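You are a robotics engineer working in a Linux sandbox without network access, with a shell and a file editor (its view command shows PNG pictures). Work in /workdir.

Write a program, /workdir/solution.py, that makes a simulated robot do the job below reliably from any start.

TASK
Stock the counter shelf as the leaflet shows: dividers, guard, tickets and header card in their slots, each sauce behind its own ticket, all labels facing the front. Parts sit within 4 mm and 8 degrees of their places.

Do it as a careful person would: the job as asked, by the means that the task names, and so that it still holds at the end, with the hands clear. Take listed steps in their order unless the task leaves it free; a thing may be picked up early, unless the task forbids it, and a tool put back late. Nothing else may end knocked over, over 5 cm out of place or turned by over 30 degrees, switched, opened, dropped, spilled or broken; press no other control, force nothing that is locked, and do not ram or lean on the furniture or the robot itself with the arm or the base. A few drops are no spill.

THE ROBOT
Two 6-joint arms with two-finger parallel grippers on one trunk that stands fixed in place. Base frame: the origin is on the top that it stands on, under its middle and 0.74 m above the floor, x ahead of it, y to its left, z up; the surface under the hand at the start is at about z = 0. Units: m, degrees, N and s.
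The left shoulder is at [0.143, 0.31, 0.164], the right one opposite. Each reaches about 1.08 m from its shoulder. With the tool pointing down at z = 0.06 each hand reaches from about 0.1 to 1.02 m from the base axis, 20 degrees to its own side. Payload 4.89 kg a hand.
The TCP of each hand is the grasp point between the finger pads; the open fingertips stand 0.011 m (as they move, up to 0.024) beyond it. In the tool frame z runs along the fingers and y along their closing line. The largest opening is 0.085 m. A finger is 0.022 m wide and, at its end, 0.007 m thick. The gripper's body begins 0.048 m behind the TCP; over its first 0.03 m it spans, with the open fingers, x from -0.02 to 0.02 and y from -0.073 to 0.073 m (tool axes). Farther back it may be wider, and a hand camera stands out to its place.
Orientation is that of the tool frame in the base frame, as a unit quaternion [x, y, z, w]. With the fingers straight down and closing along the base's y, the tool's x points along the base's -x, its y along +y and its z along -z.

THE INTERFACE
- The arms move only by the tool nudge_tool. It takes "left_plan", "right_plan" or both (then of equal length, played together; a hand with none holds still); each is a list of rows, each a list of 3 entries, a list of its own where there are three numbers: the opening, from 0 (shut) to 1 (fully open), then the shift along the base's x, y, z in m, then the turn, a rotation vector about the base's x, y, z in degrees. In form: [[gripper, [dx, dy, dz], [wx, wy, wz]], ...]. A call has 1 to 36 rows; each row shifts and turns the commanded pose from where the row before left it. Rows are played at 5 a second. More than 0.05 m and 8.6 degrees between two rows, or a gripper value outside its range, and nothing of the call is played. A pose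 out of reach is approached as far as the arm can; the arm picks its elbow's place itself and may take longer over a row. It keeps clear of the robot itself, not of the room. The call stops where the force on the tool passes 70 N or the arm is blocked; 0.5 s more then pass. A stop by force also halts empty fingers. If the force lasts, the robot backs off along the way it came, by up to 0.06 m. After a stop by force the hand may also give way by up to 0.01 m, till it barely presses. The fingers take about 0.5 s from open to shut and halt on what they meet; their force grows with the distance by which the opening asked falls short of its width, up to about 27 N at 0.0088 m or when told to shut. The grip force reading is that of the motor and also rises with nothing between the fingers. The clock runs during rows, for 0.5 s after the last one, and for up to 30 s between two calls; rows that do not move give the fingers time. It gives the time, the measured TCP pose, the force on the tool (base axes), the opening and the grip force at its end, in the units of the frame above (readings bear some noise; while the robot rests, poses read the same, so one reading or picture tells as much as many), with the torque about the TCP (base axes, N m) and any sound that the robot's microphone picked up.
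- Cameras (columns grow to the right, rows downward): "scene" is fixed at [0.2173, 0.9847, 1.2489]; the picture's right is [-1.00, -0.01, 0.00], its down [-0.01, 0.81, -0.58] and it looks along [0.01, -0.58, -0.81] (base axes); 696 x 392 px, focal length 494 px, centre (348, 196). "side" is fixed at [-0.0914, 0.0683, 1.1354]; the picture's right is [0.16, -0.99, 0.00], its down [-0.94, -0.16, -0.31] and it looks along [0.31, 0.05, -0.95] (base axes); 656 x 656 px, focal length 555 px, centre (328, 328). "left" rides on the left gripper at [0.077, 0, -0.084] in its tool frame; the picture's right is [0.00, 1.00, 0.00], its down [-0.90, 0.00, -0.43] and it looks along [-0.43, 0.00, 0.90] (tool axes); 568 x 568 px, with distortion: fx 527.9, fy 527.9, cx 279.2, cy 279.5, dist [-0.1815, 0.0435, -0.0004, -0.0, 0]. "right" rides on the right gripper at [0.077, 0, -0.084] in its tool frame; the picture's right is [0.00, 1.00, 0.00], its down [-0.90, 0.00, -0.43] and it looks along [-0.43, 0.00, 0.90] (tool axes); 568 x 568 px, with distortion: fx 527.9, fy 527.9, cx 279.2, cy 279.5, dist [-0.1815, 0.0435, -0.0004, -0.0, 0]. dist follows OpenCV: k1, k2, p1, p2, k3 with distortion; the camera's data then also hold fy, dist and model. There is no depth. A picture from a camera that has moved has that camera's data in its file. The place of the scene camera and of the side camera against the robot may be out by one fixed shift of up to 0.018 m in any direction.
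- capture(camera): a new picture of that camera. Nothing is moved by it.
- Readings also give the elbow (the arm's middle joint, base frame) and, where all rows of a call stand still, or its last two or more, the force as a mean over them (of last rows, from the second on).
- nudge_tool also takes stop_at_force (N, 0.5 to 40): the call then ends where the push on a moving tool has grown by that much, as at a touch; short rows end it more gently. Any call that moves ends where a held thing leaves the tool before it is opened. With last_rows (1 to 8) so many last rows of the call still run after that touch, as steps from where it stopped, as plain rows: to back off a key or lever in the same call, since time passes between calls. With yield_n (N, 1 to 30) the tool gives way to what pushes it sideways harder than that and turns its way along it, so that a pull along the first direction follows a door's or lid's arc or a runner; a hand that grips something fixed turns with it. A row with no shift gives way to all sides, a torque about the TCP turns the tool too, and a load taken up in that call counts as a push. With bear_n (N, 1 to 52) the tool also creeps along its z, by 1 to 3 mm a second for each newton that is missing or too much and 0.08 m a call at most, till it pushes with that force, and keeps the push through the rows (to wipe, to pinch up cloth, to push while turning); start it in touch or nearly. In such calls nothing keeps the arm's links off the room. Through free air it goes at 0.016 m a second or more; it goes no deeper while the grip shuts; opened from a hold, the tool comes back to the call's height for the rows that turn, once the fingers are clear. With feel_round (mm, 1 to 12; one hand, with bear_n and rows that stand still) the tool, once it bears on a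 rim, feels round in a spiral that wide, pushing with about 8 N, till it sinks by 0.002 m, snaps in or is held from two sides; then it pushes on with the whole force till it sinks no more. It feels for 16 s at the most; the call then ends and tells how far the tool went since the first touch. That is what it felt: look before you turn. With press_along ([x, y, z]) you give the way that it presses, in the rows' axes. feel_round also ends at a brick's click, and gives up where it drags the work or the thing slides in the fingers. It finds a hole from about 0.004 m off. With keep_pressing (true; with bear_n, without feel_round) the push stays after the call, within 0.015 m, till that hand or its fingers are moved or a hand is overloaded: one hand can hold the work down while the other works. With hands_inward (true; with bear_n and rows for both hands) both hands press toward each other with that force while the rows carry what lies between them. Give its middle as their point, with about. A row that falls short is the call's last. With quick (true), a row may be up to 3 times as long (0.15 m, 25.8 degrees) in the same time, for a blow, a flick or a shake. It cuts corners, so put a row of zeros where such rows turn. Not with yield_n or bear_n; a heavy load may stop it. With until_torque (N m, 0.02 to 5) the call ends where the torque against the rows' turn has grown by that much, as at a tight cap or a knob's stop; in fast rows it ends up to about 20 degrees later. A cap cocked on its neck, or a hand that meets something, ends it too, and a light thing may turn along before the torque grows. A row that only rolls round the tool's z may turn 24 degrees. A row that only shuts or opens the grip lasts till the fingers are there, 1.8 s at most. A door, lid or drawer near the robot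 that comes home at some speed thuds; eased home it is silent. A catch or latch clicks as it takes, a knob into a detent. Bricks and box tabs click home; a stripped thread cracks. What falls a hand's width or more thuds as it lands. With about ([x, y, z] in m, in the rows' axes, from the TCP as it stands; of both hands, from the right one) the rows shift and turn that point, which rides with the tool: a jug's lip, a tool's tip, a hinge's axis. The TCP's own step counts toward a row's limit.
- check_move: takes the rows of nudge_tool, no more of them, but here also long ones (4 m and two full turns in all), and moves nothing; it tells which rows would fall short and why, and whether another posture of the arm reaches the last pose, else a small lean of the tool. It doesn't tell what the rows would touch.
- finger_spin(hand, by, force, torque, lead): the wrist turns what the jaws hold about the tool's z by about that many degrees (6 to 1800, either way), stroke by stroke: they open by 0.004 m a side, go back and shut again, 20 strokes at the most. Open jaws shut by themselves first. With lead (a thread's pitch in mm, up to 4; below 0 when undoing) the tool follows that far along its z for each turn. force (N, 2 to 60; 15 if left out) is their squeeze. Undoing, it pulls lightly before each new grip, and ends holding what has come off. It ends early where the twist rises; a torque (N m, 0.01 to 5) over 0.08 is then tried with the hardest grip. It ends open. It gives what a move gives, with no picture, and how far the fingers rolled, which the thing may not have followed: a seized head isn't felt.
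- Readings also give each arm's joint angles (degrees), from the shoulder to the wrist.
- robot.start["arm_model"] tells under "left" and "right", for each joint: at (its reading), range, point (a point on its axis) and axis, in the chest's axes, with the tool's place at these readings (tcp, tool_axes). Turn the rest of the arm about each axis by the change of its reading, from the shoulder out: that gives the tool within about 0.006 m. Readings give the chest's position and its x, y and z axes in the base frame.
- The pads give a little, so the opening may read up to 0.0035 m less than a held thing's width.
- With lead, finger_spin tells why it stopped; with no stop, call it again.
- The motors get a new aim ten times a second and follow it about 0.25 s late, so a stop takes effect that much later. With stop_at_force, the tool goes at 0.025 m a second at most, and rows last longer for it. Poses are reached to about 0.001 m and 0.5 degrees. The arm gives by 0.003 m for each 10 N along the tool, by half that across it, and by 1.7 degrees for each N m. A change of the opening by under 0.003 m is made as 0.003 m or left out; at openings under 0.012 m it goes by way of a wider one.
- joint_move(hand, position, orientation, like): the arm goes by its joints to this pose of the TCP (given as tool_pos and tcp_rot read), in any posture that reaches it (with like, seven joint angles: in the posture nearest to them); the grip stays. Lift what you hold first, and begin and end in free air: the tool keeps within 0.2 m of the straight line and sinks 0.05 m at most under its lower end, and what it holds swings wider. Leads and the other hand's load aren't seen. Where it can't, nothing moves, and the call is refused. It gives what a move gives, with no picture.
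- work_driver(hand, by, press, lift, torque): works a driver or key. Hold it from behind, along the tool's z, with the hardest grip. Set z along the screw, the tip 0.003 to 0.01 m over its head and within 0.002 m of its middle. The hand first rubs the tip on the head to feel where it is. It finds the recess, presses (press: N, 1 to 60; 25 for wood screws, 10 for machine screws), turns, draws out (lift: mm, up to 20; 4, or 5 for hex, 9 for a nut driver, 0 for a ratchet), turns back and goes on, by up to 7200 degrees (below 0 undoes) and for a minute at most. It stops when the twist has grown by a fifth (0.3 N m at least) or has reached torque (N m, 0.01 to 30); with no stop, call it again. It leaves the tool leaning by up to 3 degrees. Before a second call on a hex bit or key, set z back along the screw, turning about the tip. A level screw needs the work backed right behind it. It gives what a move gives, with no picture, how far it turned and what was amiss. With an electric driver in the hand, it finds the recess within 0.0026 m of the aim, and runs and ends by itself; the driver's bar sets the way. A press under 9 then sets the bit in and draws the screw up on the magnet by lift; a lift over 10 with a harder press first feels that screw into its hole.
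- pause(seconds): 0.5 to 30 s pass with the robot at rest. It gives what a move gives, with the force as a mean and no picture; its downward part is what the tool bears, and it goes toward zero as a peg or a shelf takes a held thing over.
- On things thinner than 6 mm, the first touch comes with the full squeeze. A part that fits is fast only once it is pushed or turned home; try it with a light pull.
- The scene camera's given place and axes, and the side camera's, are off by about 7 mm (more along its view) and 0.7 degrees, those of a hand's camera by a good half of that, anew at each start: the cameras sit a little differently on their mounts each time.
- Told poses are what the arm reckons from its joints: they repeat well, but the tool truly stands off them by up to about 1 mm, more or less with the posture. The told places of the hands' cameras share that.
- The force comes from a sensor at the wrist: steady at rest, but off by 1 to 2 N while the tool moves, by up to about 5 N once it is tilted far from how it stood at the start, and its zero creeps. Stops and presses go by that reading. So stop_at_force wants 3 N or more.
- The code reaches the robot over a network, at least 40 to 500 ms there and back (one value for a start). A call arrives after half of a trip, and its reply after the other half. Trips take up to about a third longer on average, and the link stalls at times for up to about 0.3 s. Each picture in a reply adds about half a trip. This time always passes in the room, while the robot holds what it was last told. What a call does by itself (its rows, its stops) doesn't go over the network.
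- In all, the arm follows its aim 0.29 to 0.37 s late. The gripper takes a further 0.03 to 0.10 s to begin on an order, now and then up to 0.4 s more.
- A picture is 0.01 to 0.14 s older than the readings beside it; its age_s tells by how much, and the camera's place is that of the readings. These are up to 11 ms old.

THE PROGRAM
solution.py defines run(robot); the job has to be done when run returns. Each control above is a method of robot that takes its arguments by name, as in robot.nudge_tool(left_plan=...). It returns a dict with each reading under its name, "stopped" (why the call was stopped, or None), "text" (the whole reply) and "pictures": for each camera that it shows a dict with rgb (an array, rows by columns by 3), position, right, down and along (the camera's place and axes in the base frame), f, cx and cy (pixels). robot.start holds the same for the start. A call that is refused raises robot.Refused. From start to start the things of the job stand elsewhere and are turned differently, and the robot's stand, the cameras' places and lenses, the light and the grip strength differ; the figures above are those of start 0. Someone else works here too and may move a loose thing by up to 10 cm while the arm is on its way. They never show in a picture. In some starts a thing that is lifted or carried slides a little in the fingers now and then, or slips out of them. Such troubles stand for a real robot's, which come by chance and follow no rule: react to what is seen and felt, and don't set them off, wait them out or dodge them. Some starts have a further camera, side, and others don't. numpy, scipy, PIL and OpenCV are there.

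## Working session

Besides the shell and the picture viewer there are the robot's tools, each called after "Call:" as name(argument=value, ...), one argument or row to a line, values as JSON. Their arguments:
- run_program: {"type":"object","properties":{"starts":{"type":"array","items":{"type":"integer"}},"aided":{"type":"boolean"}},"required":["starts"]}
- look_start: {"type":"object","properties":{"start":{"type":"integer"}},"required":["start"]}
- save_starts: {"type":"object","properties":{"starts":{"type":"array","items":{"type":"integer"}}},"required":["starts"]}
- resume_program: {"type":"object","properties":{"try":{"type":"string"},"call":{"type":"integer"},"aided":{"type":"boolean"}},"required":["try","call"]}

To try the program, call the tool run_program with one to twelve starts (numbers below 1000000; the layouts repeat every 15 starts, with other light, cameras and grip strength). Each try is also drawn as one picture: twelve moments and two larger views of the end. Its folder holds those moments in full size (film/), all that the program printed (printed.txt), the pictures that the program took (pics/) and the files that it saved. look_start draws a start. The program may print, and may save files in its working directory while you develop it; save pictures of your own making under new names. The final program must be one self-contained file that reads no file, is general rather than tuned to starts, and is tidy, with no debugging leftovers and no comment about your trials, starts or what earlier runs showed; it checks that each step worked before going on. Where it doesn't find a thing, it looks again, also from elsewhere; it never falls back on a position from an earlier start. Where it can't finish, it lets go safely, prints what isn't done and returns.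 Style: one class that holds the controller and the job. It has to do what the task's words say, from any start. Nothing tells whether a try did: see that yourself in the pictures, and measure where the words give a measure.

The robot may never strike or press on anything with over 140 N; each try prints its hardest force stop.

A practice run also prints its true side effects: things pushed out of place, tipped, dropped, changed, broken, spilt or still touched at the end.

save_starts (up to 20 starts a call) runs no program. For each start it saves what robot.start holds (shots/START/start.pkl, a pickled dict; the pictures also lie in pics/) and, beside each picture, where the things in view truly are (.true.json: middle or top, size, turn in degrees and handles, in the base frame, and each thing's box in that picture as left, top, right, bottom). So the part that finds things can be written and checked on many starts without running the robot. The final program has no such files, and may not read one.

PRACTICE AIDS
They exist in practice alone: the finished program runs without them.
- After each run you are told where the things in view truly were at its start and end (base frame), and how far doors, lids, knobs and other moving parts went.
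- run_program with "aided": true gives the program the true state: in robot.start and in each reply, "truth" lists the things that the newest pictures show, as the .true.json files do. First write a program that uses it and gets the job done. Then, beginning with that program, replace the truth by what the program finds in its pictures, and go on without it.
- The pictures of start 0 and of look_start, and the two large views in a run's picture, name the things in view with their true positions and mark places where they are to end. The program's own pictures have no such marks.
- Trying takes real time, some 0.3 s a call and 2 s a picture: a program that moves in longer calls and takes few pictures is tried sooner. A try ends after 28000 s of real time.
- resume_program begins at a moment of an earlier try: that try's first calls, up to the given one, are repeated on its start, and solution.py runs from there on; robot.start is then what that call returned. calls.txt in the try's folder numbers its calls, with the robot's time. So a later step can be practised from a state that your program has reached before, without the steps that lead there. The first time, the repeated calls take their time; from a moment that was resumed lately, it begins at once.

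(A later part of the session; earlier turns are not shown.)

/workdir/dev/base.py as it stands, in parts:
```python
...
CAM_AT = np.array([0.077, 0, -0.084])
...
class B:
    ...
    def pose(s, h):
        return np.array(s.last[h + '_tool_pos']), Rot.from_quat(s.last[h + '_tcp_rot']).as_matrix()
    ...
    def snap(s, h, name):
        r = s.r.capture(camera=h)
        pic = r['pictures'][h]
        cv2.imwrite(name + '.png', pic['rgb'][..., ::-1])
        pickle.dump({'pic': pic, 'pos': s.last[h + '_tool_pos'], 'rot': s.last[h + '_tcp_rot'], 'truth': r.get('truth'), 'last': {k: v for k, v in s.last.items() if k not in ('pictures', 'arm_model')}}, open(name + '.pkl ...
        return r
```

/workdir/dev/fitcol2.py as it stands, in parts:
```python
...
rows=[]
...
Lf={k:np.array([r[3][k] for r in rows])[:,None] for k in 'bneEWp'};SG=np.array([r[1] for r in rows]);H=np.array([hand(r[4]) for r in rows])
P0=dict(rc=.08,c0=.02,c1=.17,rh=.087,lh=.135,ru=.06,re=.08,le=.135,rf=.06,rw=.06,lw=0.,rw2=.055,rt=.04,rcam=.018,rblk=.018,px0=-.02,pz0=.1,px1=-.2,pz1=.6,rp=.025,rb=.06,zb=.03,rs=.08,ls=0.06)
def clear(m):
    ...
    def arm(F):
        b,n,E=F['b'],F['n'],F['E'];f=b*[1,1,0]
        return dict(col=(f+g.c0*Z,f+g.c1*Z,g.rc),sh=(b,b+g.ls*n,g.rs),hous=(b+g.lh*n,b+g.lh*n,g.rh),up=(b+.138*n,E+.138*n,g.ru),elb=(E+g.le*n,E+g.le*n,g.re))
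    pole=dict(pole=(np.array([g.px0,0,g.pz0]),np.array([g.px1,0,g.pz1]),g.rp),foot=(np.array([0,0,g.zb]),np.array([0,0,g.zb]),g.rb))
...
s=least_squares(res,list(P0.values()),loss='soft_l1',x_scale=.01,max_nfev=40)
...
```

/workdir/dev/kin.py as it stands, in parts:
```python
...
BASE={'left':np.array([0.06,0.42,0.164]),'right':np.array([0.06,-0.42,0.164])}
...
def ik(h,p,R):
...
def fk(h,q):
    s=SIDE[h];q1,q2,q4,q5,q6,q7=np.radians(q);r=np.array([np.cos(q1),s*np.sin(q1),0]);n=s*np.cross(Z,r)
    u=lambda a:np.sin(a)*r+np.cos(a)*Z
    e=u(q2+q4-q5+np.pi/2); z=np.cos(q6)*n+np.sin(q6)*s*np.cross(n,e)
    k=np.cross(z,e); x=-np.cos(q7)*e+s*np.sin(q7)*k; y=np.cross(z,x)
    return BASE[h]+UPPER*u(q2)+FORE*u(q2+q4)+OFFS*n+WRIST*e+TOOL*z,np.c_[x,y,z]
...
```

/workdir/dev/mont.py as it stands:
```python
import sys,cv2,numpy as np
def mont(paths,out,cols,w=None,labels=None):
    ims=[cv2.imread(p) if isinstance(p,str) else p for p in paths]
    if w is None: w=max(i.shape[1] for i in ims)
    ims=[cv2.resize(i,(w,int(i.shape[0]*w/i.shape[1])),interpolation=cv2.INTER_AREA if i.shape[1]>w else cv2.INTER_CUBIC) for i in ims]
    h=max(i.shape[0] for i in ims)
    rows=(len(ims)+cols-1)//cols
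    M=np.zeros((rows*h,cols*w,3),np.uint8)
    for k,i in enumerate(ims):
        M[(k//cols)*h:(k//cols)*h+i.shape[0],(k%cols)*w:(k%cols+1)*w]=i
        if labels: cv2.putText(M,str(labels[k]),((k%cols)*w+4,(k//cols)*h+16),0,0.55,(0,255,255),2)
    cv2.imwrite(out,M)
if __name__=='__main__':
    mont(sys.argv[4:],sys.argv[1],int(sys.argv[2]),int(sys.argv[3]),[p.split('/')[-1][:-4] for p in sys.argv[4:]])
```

View /workdir/dev/m0.png

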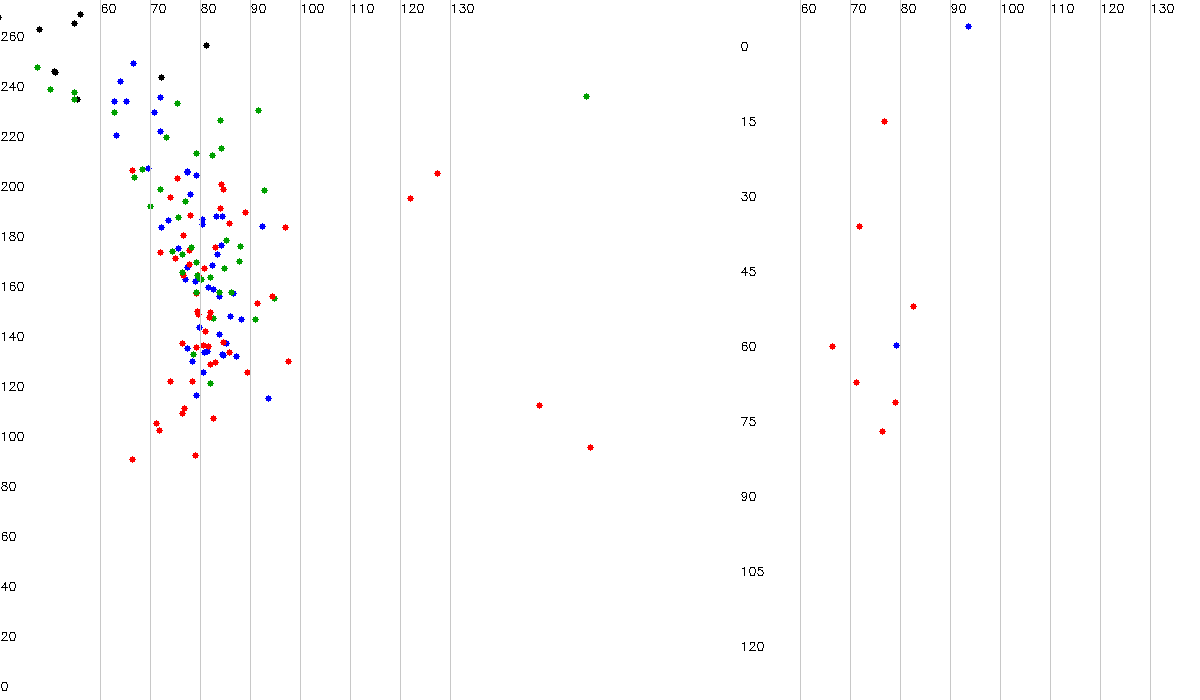

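```bash
cd /workdir/dev; sed -i "s/rc=.08,c0=.02,c1=.17,/rc=.095,c0=.04,c1=.045,/; s/rs=.08,ls=0.06/rs=.08,ls=0.02,sz=0.,rw1=.054/; s/sh=(b,b+g.ls\*n,g.rs)/sh=(b+g.sz*Z,b+g.ls*n,g.rs)/" fitcol2.py; python3 fitcol2.py | grep -E "rc|col|sh |hous"
cd /workdir; cat dev/base.py dev/kin.py | sed '/^if __name__/,$d' > solution.py; cat >> solution.py <<'E'
ALONG = np.array([-0.429, 0, 0.903])
def joints(b, h):
    q = b.last[h + '_joint angles']; return np.array(q[:2] + q[3:])
def jmove(b, h, q1):
    p, R = b.aim[h]; q0 = ik(h, p, R); q0[5] *= -1; rows = []
    n = int(np.abs(q1 - q0).max() / 4) + 2
    for t in np.arange(1, n + 1) / n:
        p1, R1 = fk(h, q0 + t * (q1 - q0))
        rows.append([1.0, (p1 - p).tolist(), Rot.from_matrix(R1 @ R.T).as_rotvec(degrees=True).tolist()]); p, R = p1, R1
    rows += [[1.0, [0, 0, 0], [0, 0, 0]]] * 2
    while rows:
        b.last = b.r.nudge_tool(**{h + '_plan': rows[:36]}); rows = rows[36:]
        if b.last['stopped']: print('STOPPED', b.last['stopped']); p, R = b.pose(h); break
    b.aim[h] = p, R
    print(h, np.round(q1), b.last[h + '_joint angles'], np.round(1000 * (b.pose(h)[0] - p), 1))
def run(robot):
    from scipy.optimize import least_squares
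    b = B(robot); home = {}
    for h in BASE:
        q = ik(h, *b.aim[h]); q[5] *= -1
        home[h] = np.r_[q[0], -12, 72, 60, 90, q[5]]; jmove(b, h, home[h])
    for h in BASE:
        for k, y in enumerate([0.42, 0.14, -0.14, -0.42]):
            def res(x):
                p, R = fk(h, np.r_[home[h][:3], x]); c = p + R @ CAM_AT; d = np.array([0.32, y, 0.04]) - c
                return np.r_[10 * (d / np.linalg.norm(d) - R @ np.array([-0.33, 0, 0.944])), R[2, 1], (x[2] - home[h][5]) / 500, 1 + R[2, 2]]
            x = min((least_squares(res, [60, 90, a], bounds=([-30, 20, -170], [200, 160, 170])) for a in (-150, -60, 60, 150)), key=lambda s: s.cost).x
            jmove(b, h, np.r_[home[h][:3], x]); b.snap(h, f's{h[0]}{k}')
        jmove(b, h, home[h])
E
```

```text
{'rc': 0.101, 'c0': 0.034, 'c1': 0.033, 'rh': 0.086, 'lh': 0.137, 'ru': 0.062, 're': 0.062, 'le': 0.123, 'rf': 0.071, 'rw': 0.055, 'lw': -0.0, 'rw2': 0.049, 'rt': 0.033, 'rcam': 0.017, 'rblk': 0.015, 'px0': -0.013, 'pz0': 0.102, 'px1': -0.146, 'pz1': 0.617, 'rp': 0.028, 'rb': 0.051, 'zb': 0.04, 'rs': 0.079, 'ls': 0.031, 'sz': 0.003, 'rw1': 0.054}
w2-osh 7 5 okmin [-12.  -7.  -7.] failmax [  7.  -2. -11. -12. -16.]
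tool-osh 3 3 okmin [-2.  3.  8.] failmax [ 2. -2. -8.]
fing-ocol 61 59 okmin [-13.  -8.  -7.] failmax [11. 10.  5.  5.  4.]
fing-osh 59 56 okmin [-7. -6. -5.] failmax [7. 5. 5. 3. 3.]
fing-ohous 2 2 okmin [-1. 14.] failmax [11. -4.]
fing-scol 9 9 okmin [-7. -4. -0.] failmax [ 3. -0. -1. -2. -3.]
fing-ssh 28 24 okmin [-1.  2.  2.] failmax [12.  7.  5.  4.  3.]
fing-shous 54 43 okmin [-4. -1. -1.] failmax [2. 2. 2. 2. 1.]
cam-ocol 2 2 okmin [3. 6.] failmax [ 3. -2.]
cam-osh 37 39 okmin [-6. -5. -5.] failmax [13. 12.  6.  5.  4.]
cam-ohous 3 2 okmin [-4. -1.  1.] failmax [-4. -6.]
cam-shous 17 15 okmin [-3. -2. -1.] failmax [-1. -1. -2. -4. -4.]
blk-ocol 1 1 okmin [8.] failmax [4.]
blk-osh 48 47 okmin [-6. -6. -4.] failmax [12. 10.  9.  6.  5.]
blk-ohous 2 2 okmin [-3.  7.] failmax [ 4. -6.]
blk-shous 3 2 okmin [  8.  10. 138.] failmax [ 1. -0.]
```

Call:
run_program(
  starts=[10,4],
  aided=true,
)

```text
start 10: the program ran to its end; ended at 54 s after 20 calls; force stops 0; side effects: none; picture: runs/009_start10/film.png
truly, at the start (base frame, m): shelf divider middle [0.393, -0.374, 0.032], turned -13.0 degrees; shelf divider middle [0.382, -0.42, 0.032], turned -13.0 degrees; shelf divider middle [0.372, -0.467, 0.032], turned -13.0 degrees; front guard middle [0.306, -0.554, 0.022], turned -13.0 degrees; header card middle [0.316, -0.51, 0.046], turned -13.0 degrees; peanut butter price ticket middle [0.197, -0.422, 0.028], turned -103.0 degrees; sesame paste price ticket middle [0.258, -0.436, 0.028], turned -103.0 degrees; hot pot dip price ticket middle [0.214, -0.346, 0.028], turned -103.0 degrees; oyster sauce price ticket middle [0.275, -0.36, 0.028], turned -103.0 degrees; small sesame paste jar middle [0.145, 0.254, 0.044], turned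 -37.0 degrees; small peanut butter jar middle [0.148, 0.176, 0.044], turned -122.0 degrees; small hot pot dip jar middle [0.152, 0.098, 0.052], turned -12.0 degrees; small peanut butter jar middle [0.222, 0.258, 0.044], turned -167.0 degrees; small sesame paste jar middle [0.226, 0.18, 0.044], turned -107.0 degrees; small hot pot dip jar middle [0.23, 0.102, 0.052], turned -72.0 degrees; small oyster sauce bottle middle [0.304, 0.183, 0.063], turned -142.0 degrees
truly, at the end (base frame, m): shelf divider middle [0.393, -0.374, 0.032], turned -13.0 degrees; shelf divider middle [0.382, -0.42, 0.032], turned -13.0 degrees; shelf divider middle [0.372, -0.467, 0.032], turned -13.0 degrees; front guard middle [0.306, -0.554, 0.022], turned -13.0 degrees; header card middle [0.316, -0.51, 0.046], turned -13.0 degrees; peanut butter price ticket middle [0.197, -0.422, 0.028], turned -103.0 degrees; sesame paste price ticket middle [0.258, -0.436, 0.028], turned -103.0 degrees; hot pot dip price ticket middle [0.214, -0.346, 0.028], turned -103.0 degrees; oyster sauce price ticket middle [0.275, -0.36, 0.028], turned -103.0 degrees; small sesame paste jar middle [0.145, 0.254, 0.044], turned -37.0 degrees; small peanut butter jar middle [0.148, 0.176, 0.044], turned -122.0 degrees; small hot pot dip jar middle [0.152, 0.098, 0.052], turned -12.0 degrees; small peanut butter jar middle [0.222, 0.258, 0.044], turned -167.0 degrees; small sesame paste jar middle [0.226, 0.18, 0.044], turned -107.0 degrees; small hot pot dip jar middle [0.23, 0.102, 0.052], turned -72.0 degrees; small oyster sauce bottle middle [0.304, 0.183, 0.063], turned -142.0 degrees
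left [ 29. -12.  72.  60.  90. -29.] [28.8, -12.0, 0.0, 72.0, 60.0, 90.0, 28.7] [ 0.1  0.3 -0.4]
right [-91. -12.  72.  60.  90.  91.] [-91.1, -11.9, 0.0, 72.0, 60.0, 90.0, -91.1] [-0.2 -0.3  0.1]
left [  29.  -12.   72.   54.  100. -109.] [28.8, -12.1, 0.0, 72.1, 54.1, 100.0, 108.4] [0.7 0.2 0.2]
left [ 29. -12.  72.  53.  86. -30.] [28.9, -12.1, 0.0, 72.1, 53.0, 86.5, 29.7] [ 0.2 -0.1 -0.3]
left [ 29. -12.  72.  64.  81.  49.] [28.9, -11.8, 0.0, 71.8, 64.1, 80.7, -49.2] [ 0.2 -0.5  0.2]
left [ 29. -12.  72.  73.  69.  54.] [29.0, -11.9, 0.0, 71.8, 72.7, 68.9, -54.1] [ 0.4 -0.7  0.3]
left [ 29. -12.  72.  60.  90. -29.] [28.9, -12.0, 0.0, 72.0, 60.2, 89.9, 28.5] [ 0.6 -1.1 -0.1]
right [-91. -12.  72.  14.  88. 170.] [-91.1, -12.0, 0.0, 72.0, 13.5, 87.5, -170.1] [0.6 0.1 0.1]
right [-91. -12.  72.  20.  86. 170.] [-91.0, -11.9, 0.0, 72.0, 19.8, 86.1, -169.9] [ 1.   0.2 -0.3]
right [-91. -12.  72.  29.  85. 169.] [-91.1, -11.9, 0.0, 72.0, 29.1, 84.6, -168.6] [ 0.8  0.  -0.1]
right [-91. -12.  72.  43.  85. 157.] [-91.1, -12.0, 0.0, 71.9, 43.1, 84.6, -157.4] [0.9 0.2 0.4]
right [-91. -12.  72.  60.  90.  91.] [-91.1, -12.0, 0.0, 71.9, 59.9, 90.0, -91.0] [0.8 0.3 0.4]

start 4: the program ran to its end; ended at 48 s after 20 calls; force stops 0; side effects: none; picture: runs/009_start4/film.png
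truly, at the start (base frame, m): shelf divider middle [0.345, -0.156, 0.032], turned -10.0 degrees; shelf divider middle [0.337, -0.203, 0.032], turned -10.0 degrees; shelf divider middle [0.328, -0.251, 0.032], turned -10.0 degrees; front guard middle [0.266, -0.34, 0.022], turned -10.0 degrees; header card middle [0.274, -0.296, 0.046], turned -10.0 degrees; peanut butter price ticket middle [0.152, -0.213, 0.028], turned -100.0 degrees; sesame paste price ticket middle [0.213, -0.224, 0.028], turned -100.0 degrees; hot pot dip price ticket middle [0.166, -0.136, 0.028], turned -100.0 degrees; oyster sauce price ticket middle [0.227, -0.147, 0.028], turned -100.0 degrees; small sesame paste jar middle [0.27, 0.505, 0.044], turned -36.0 degrees; small peanut butter jar middle [0.274, 0.427, 0.044], turned -121.0 degrees; small hot pot dip jar middle [0.279, 0.35, 0.052], turned -11.0 degrees; small peanut butter jar middle [0.347, 0.51, 0.044], turned -166.0 degrees; small sesame paste jar middle [0.352, 0.432, 0.044], turned -106.0 degrees; small hot pot dip jar middle [0.357, 0.354, 0.052], turned -71.0 degrees; small oyster sauce bottle middle [0.43, 0.437, 0.063], turned -141.0 degrees
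truly, at the end (base frame, m): shelf divider middle [0.345, -0.156, 0.032], turned -10.0 degrees; shelf divider middle [0.337, -0.203, 0.032], turned -10.0 degrees; shelf divider middle [0.328, -0.251, 0.032], turned -10.0 degrees; front guard middle [0.266, -0.34, 0.022], turned -10.0 degrees; header card middle [0.274, -0.296, 0.046], turned -10.0 degrees; peanut butter price ticket middle [0.152, -0.213, 0.028], turned -100.0 degrees; sesame paste price ticket middle [0.213, -0.224, 0.028], turned -100.0 degrees; hot pot dip price ticket middle [0.166, -0.136, 0.028], turned -100.0 degrees; oyster sauce price ticket middle [0.227, -0.147, 0.028], turned -100.0 degrees; small sesame paste jar middle [0.27, 0.505, 0.044], turned -36.0 degrees; small peanut butter jar middle [0.274, 0.427, 0.044], turned -121.0 degrees; small hot pot dip jar middle [0.279, 0.35, 0.052], turned -11.0 degrees; small peanut butter jar middle [0.347, 0.51, 0.044], turned -166.0 degrees; small sesame paste jar middle [0.352, 0.432, 0.044], turned -106.0 degrees; small hot pot dip jar middle [0.357, 0.354, 0.052], turned -71.0 degrees; small oyster sauce bottle middle [0.43, 0.437, 0.063], turned -141.0 degrees
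left [-89. -12.  72.  60.  90.  89.] [-89.0, -12.0, 0.0, 72.0, 60.0, 90.0, -89.0] [-0.3 -0.2  0.2]
right [ 27. -12.  72.  60.  90. -27.] [27.0, -12.1, 0.0, 72.1, 60.1, 90.0, 27.0] [0.2 0.1 0.1]
left [-89. -12.  72.  44.  85. 157.] [-89.1, -12.1, 0.0, 72.0, 43.8, 85.0, -156.7] [-0.8  0.1 -0. ]
left [-89. -12.  72.  30.  84. 168.] [-89.0, -12.0, 0.0, 71.9, 29.5, 84.4, -167.7] [-0.8  0.1  0.5]
left [-89. -12.  72.  20.  85. 170.] [-89.0, -11.9, 0.0, 71.8, 20.0, 85.2, -169.8] [-0.5  0.3  0.7]
left [-89. -12.  72.  14.  86. 170.] [-89.0, -12.0, 0.0, 71.8, 13.8, 86.4, -170.0] [-0.8  0.8  0.6]
left [-89. -12.  72.  60.  90.  89.] [-89.4, -12.0, 0.0, 71.9, 59.8, 89.8, -89.4] [-1.9  0.4  0.5]
right [ 27. -12.  72.  72.  68.  57.] [27.0, -12.1, 0.0, 72.2, 72.1, 67.9, -57.0] [-0.   0.1 -0.1]
right [ 27. -12.  72.  64.  80.  53.] [27.1, -11.9, 0.0, 71.8, 63.8, 80.1, -53.1] [-0.6  0.5  0.6]
right [ 27. -12.  72.  52.  86. -27.] [26.9, -11.9, 0.0, 71.9, 52.2, 85.9, 26.8] [-0.   0.1  0.2]
right [  27.  -12.   72.   54.   99. -108.] [27.0, -11.8, 0.0, 71.7, 53.7, 99.6, 108.1] [ 0.8 -0.2  0.4]
right [ 27. -12.  72.  60.  90. -27.] [27.0, -12.0, 0.0, 71.9, 59.8, 90.1, 27.0] [-0.3 -0.7  0.3]
```

```bash
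cd /workdir; python3 dev/mont.py dev/m0.png 4 400 runs/009_start10/s??.png runs/009_start4/s??.png
```

```text
(no output)
```

View /workdir/dev/m0.png

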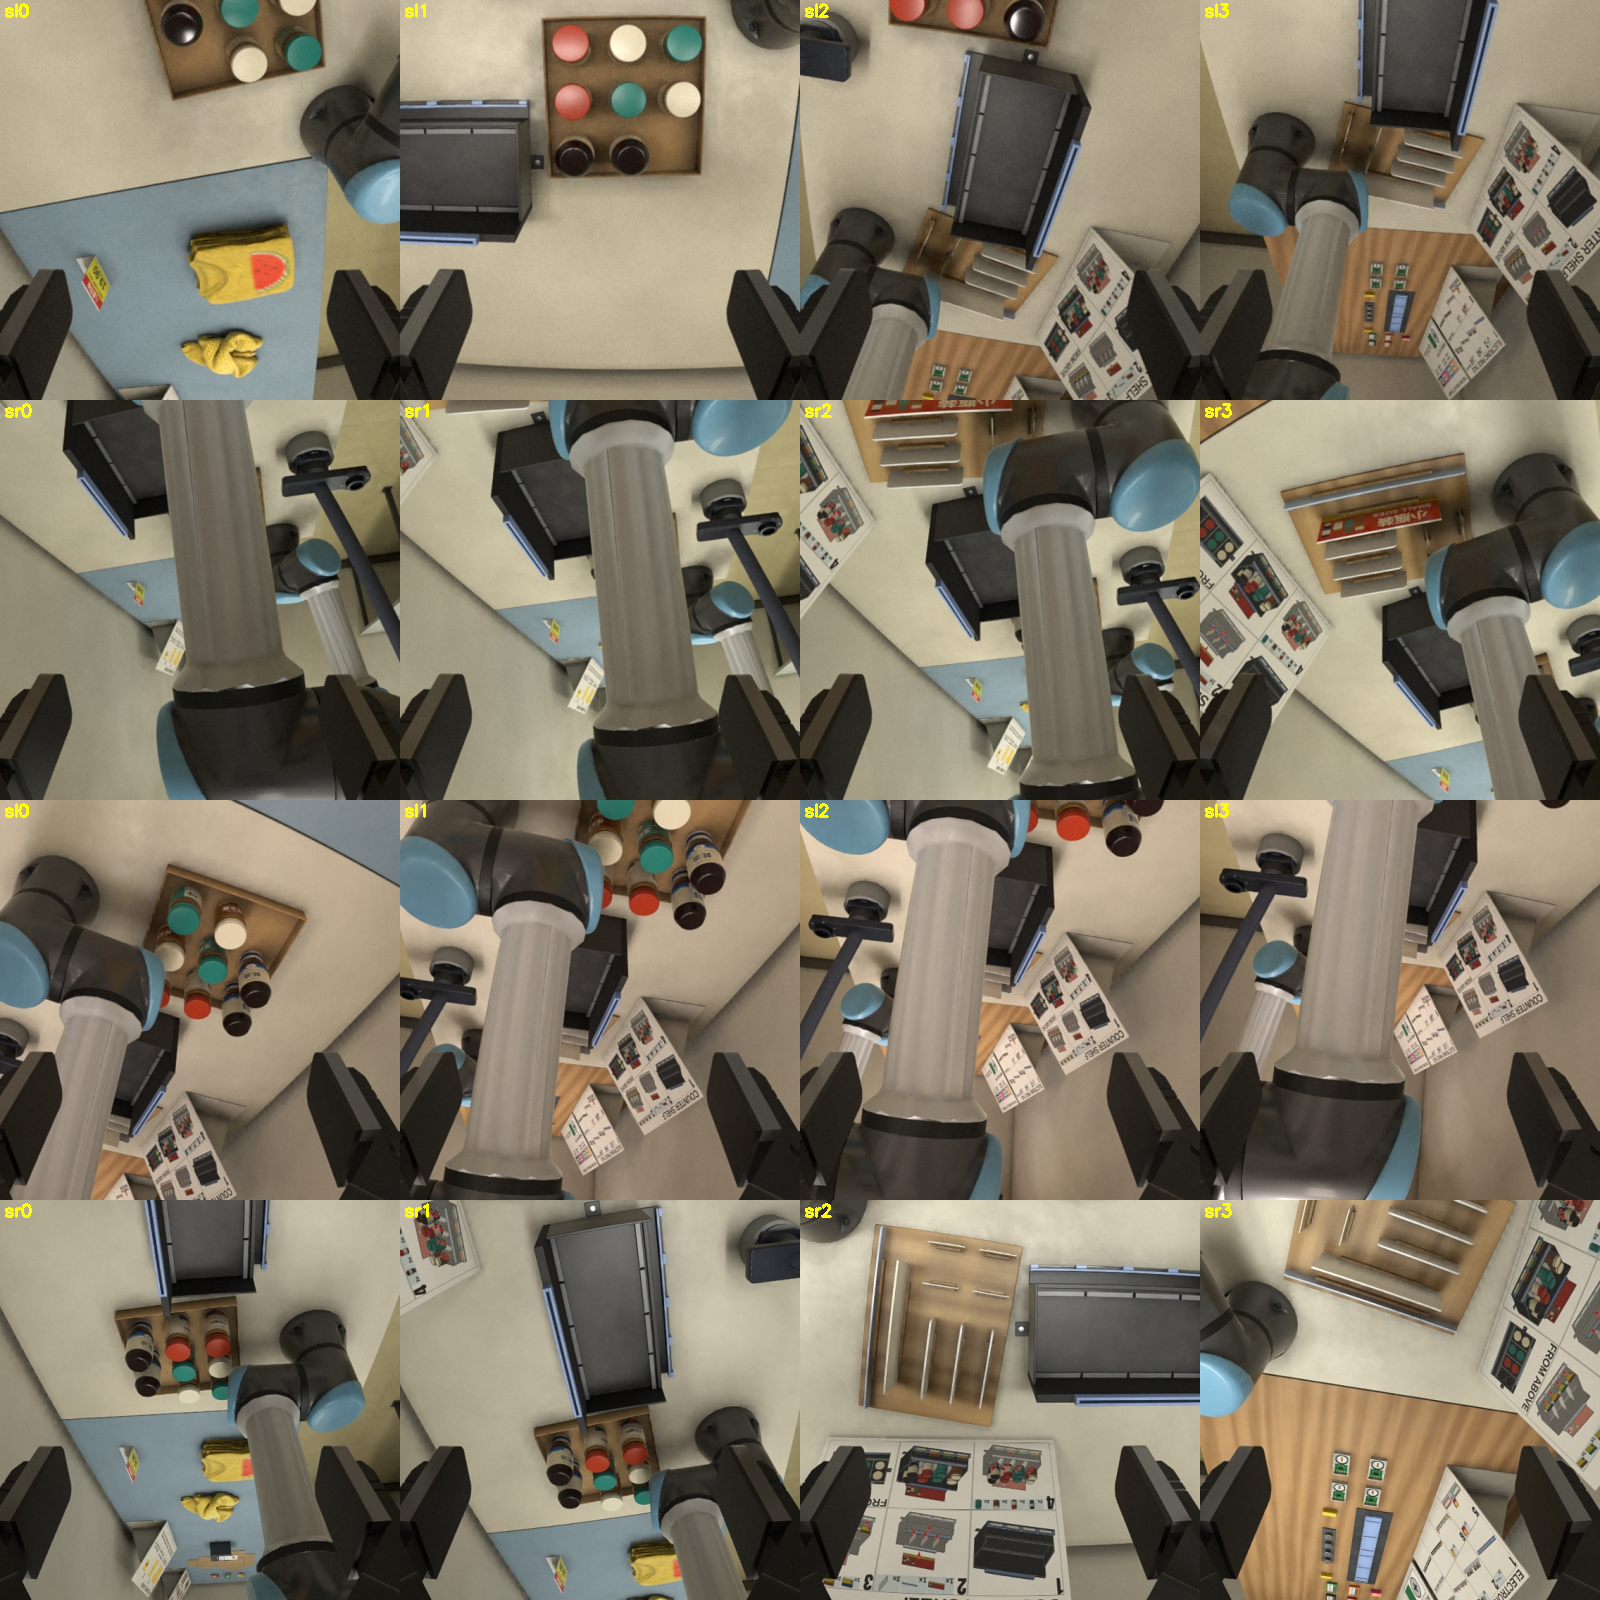

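```bash
cd /workdir; sed -i "s/^    print(h, np.round(q1).*$//; s/\[0.32, y, 0.04\]/[0.29, y, 0.04]/" solution.py; grep -n "print" solution.py | cut -c1-80
```

```text
22:            if s.last['stopped']: print('STOPPED', s.last['stopped']); break
24:        print(h, 'go', np.round(p, 4), 'err', np.round(1000 * (p1 - p), 1), n
73:        if b.last['stopped']: print('STOPPED', b.last['stopped']); p, R = b.p
```

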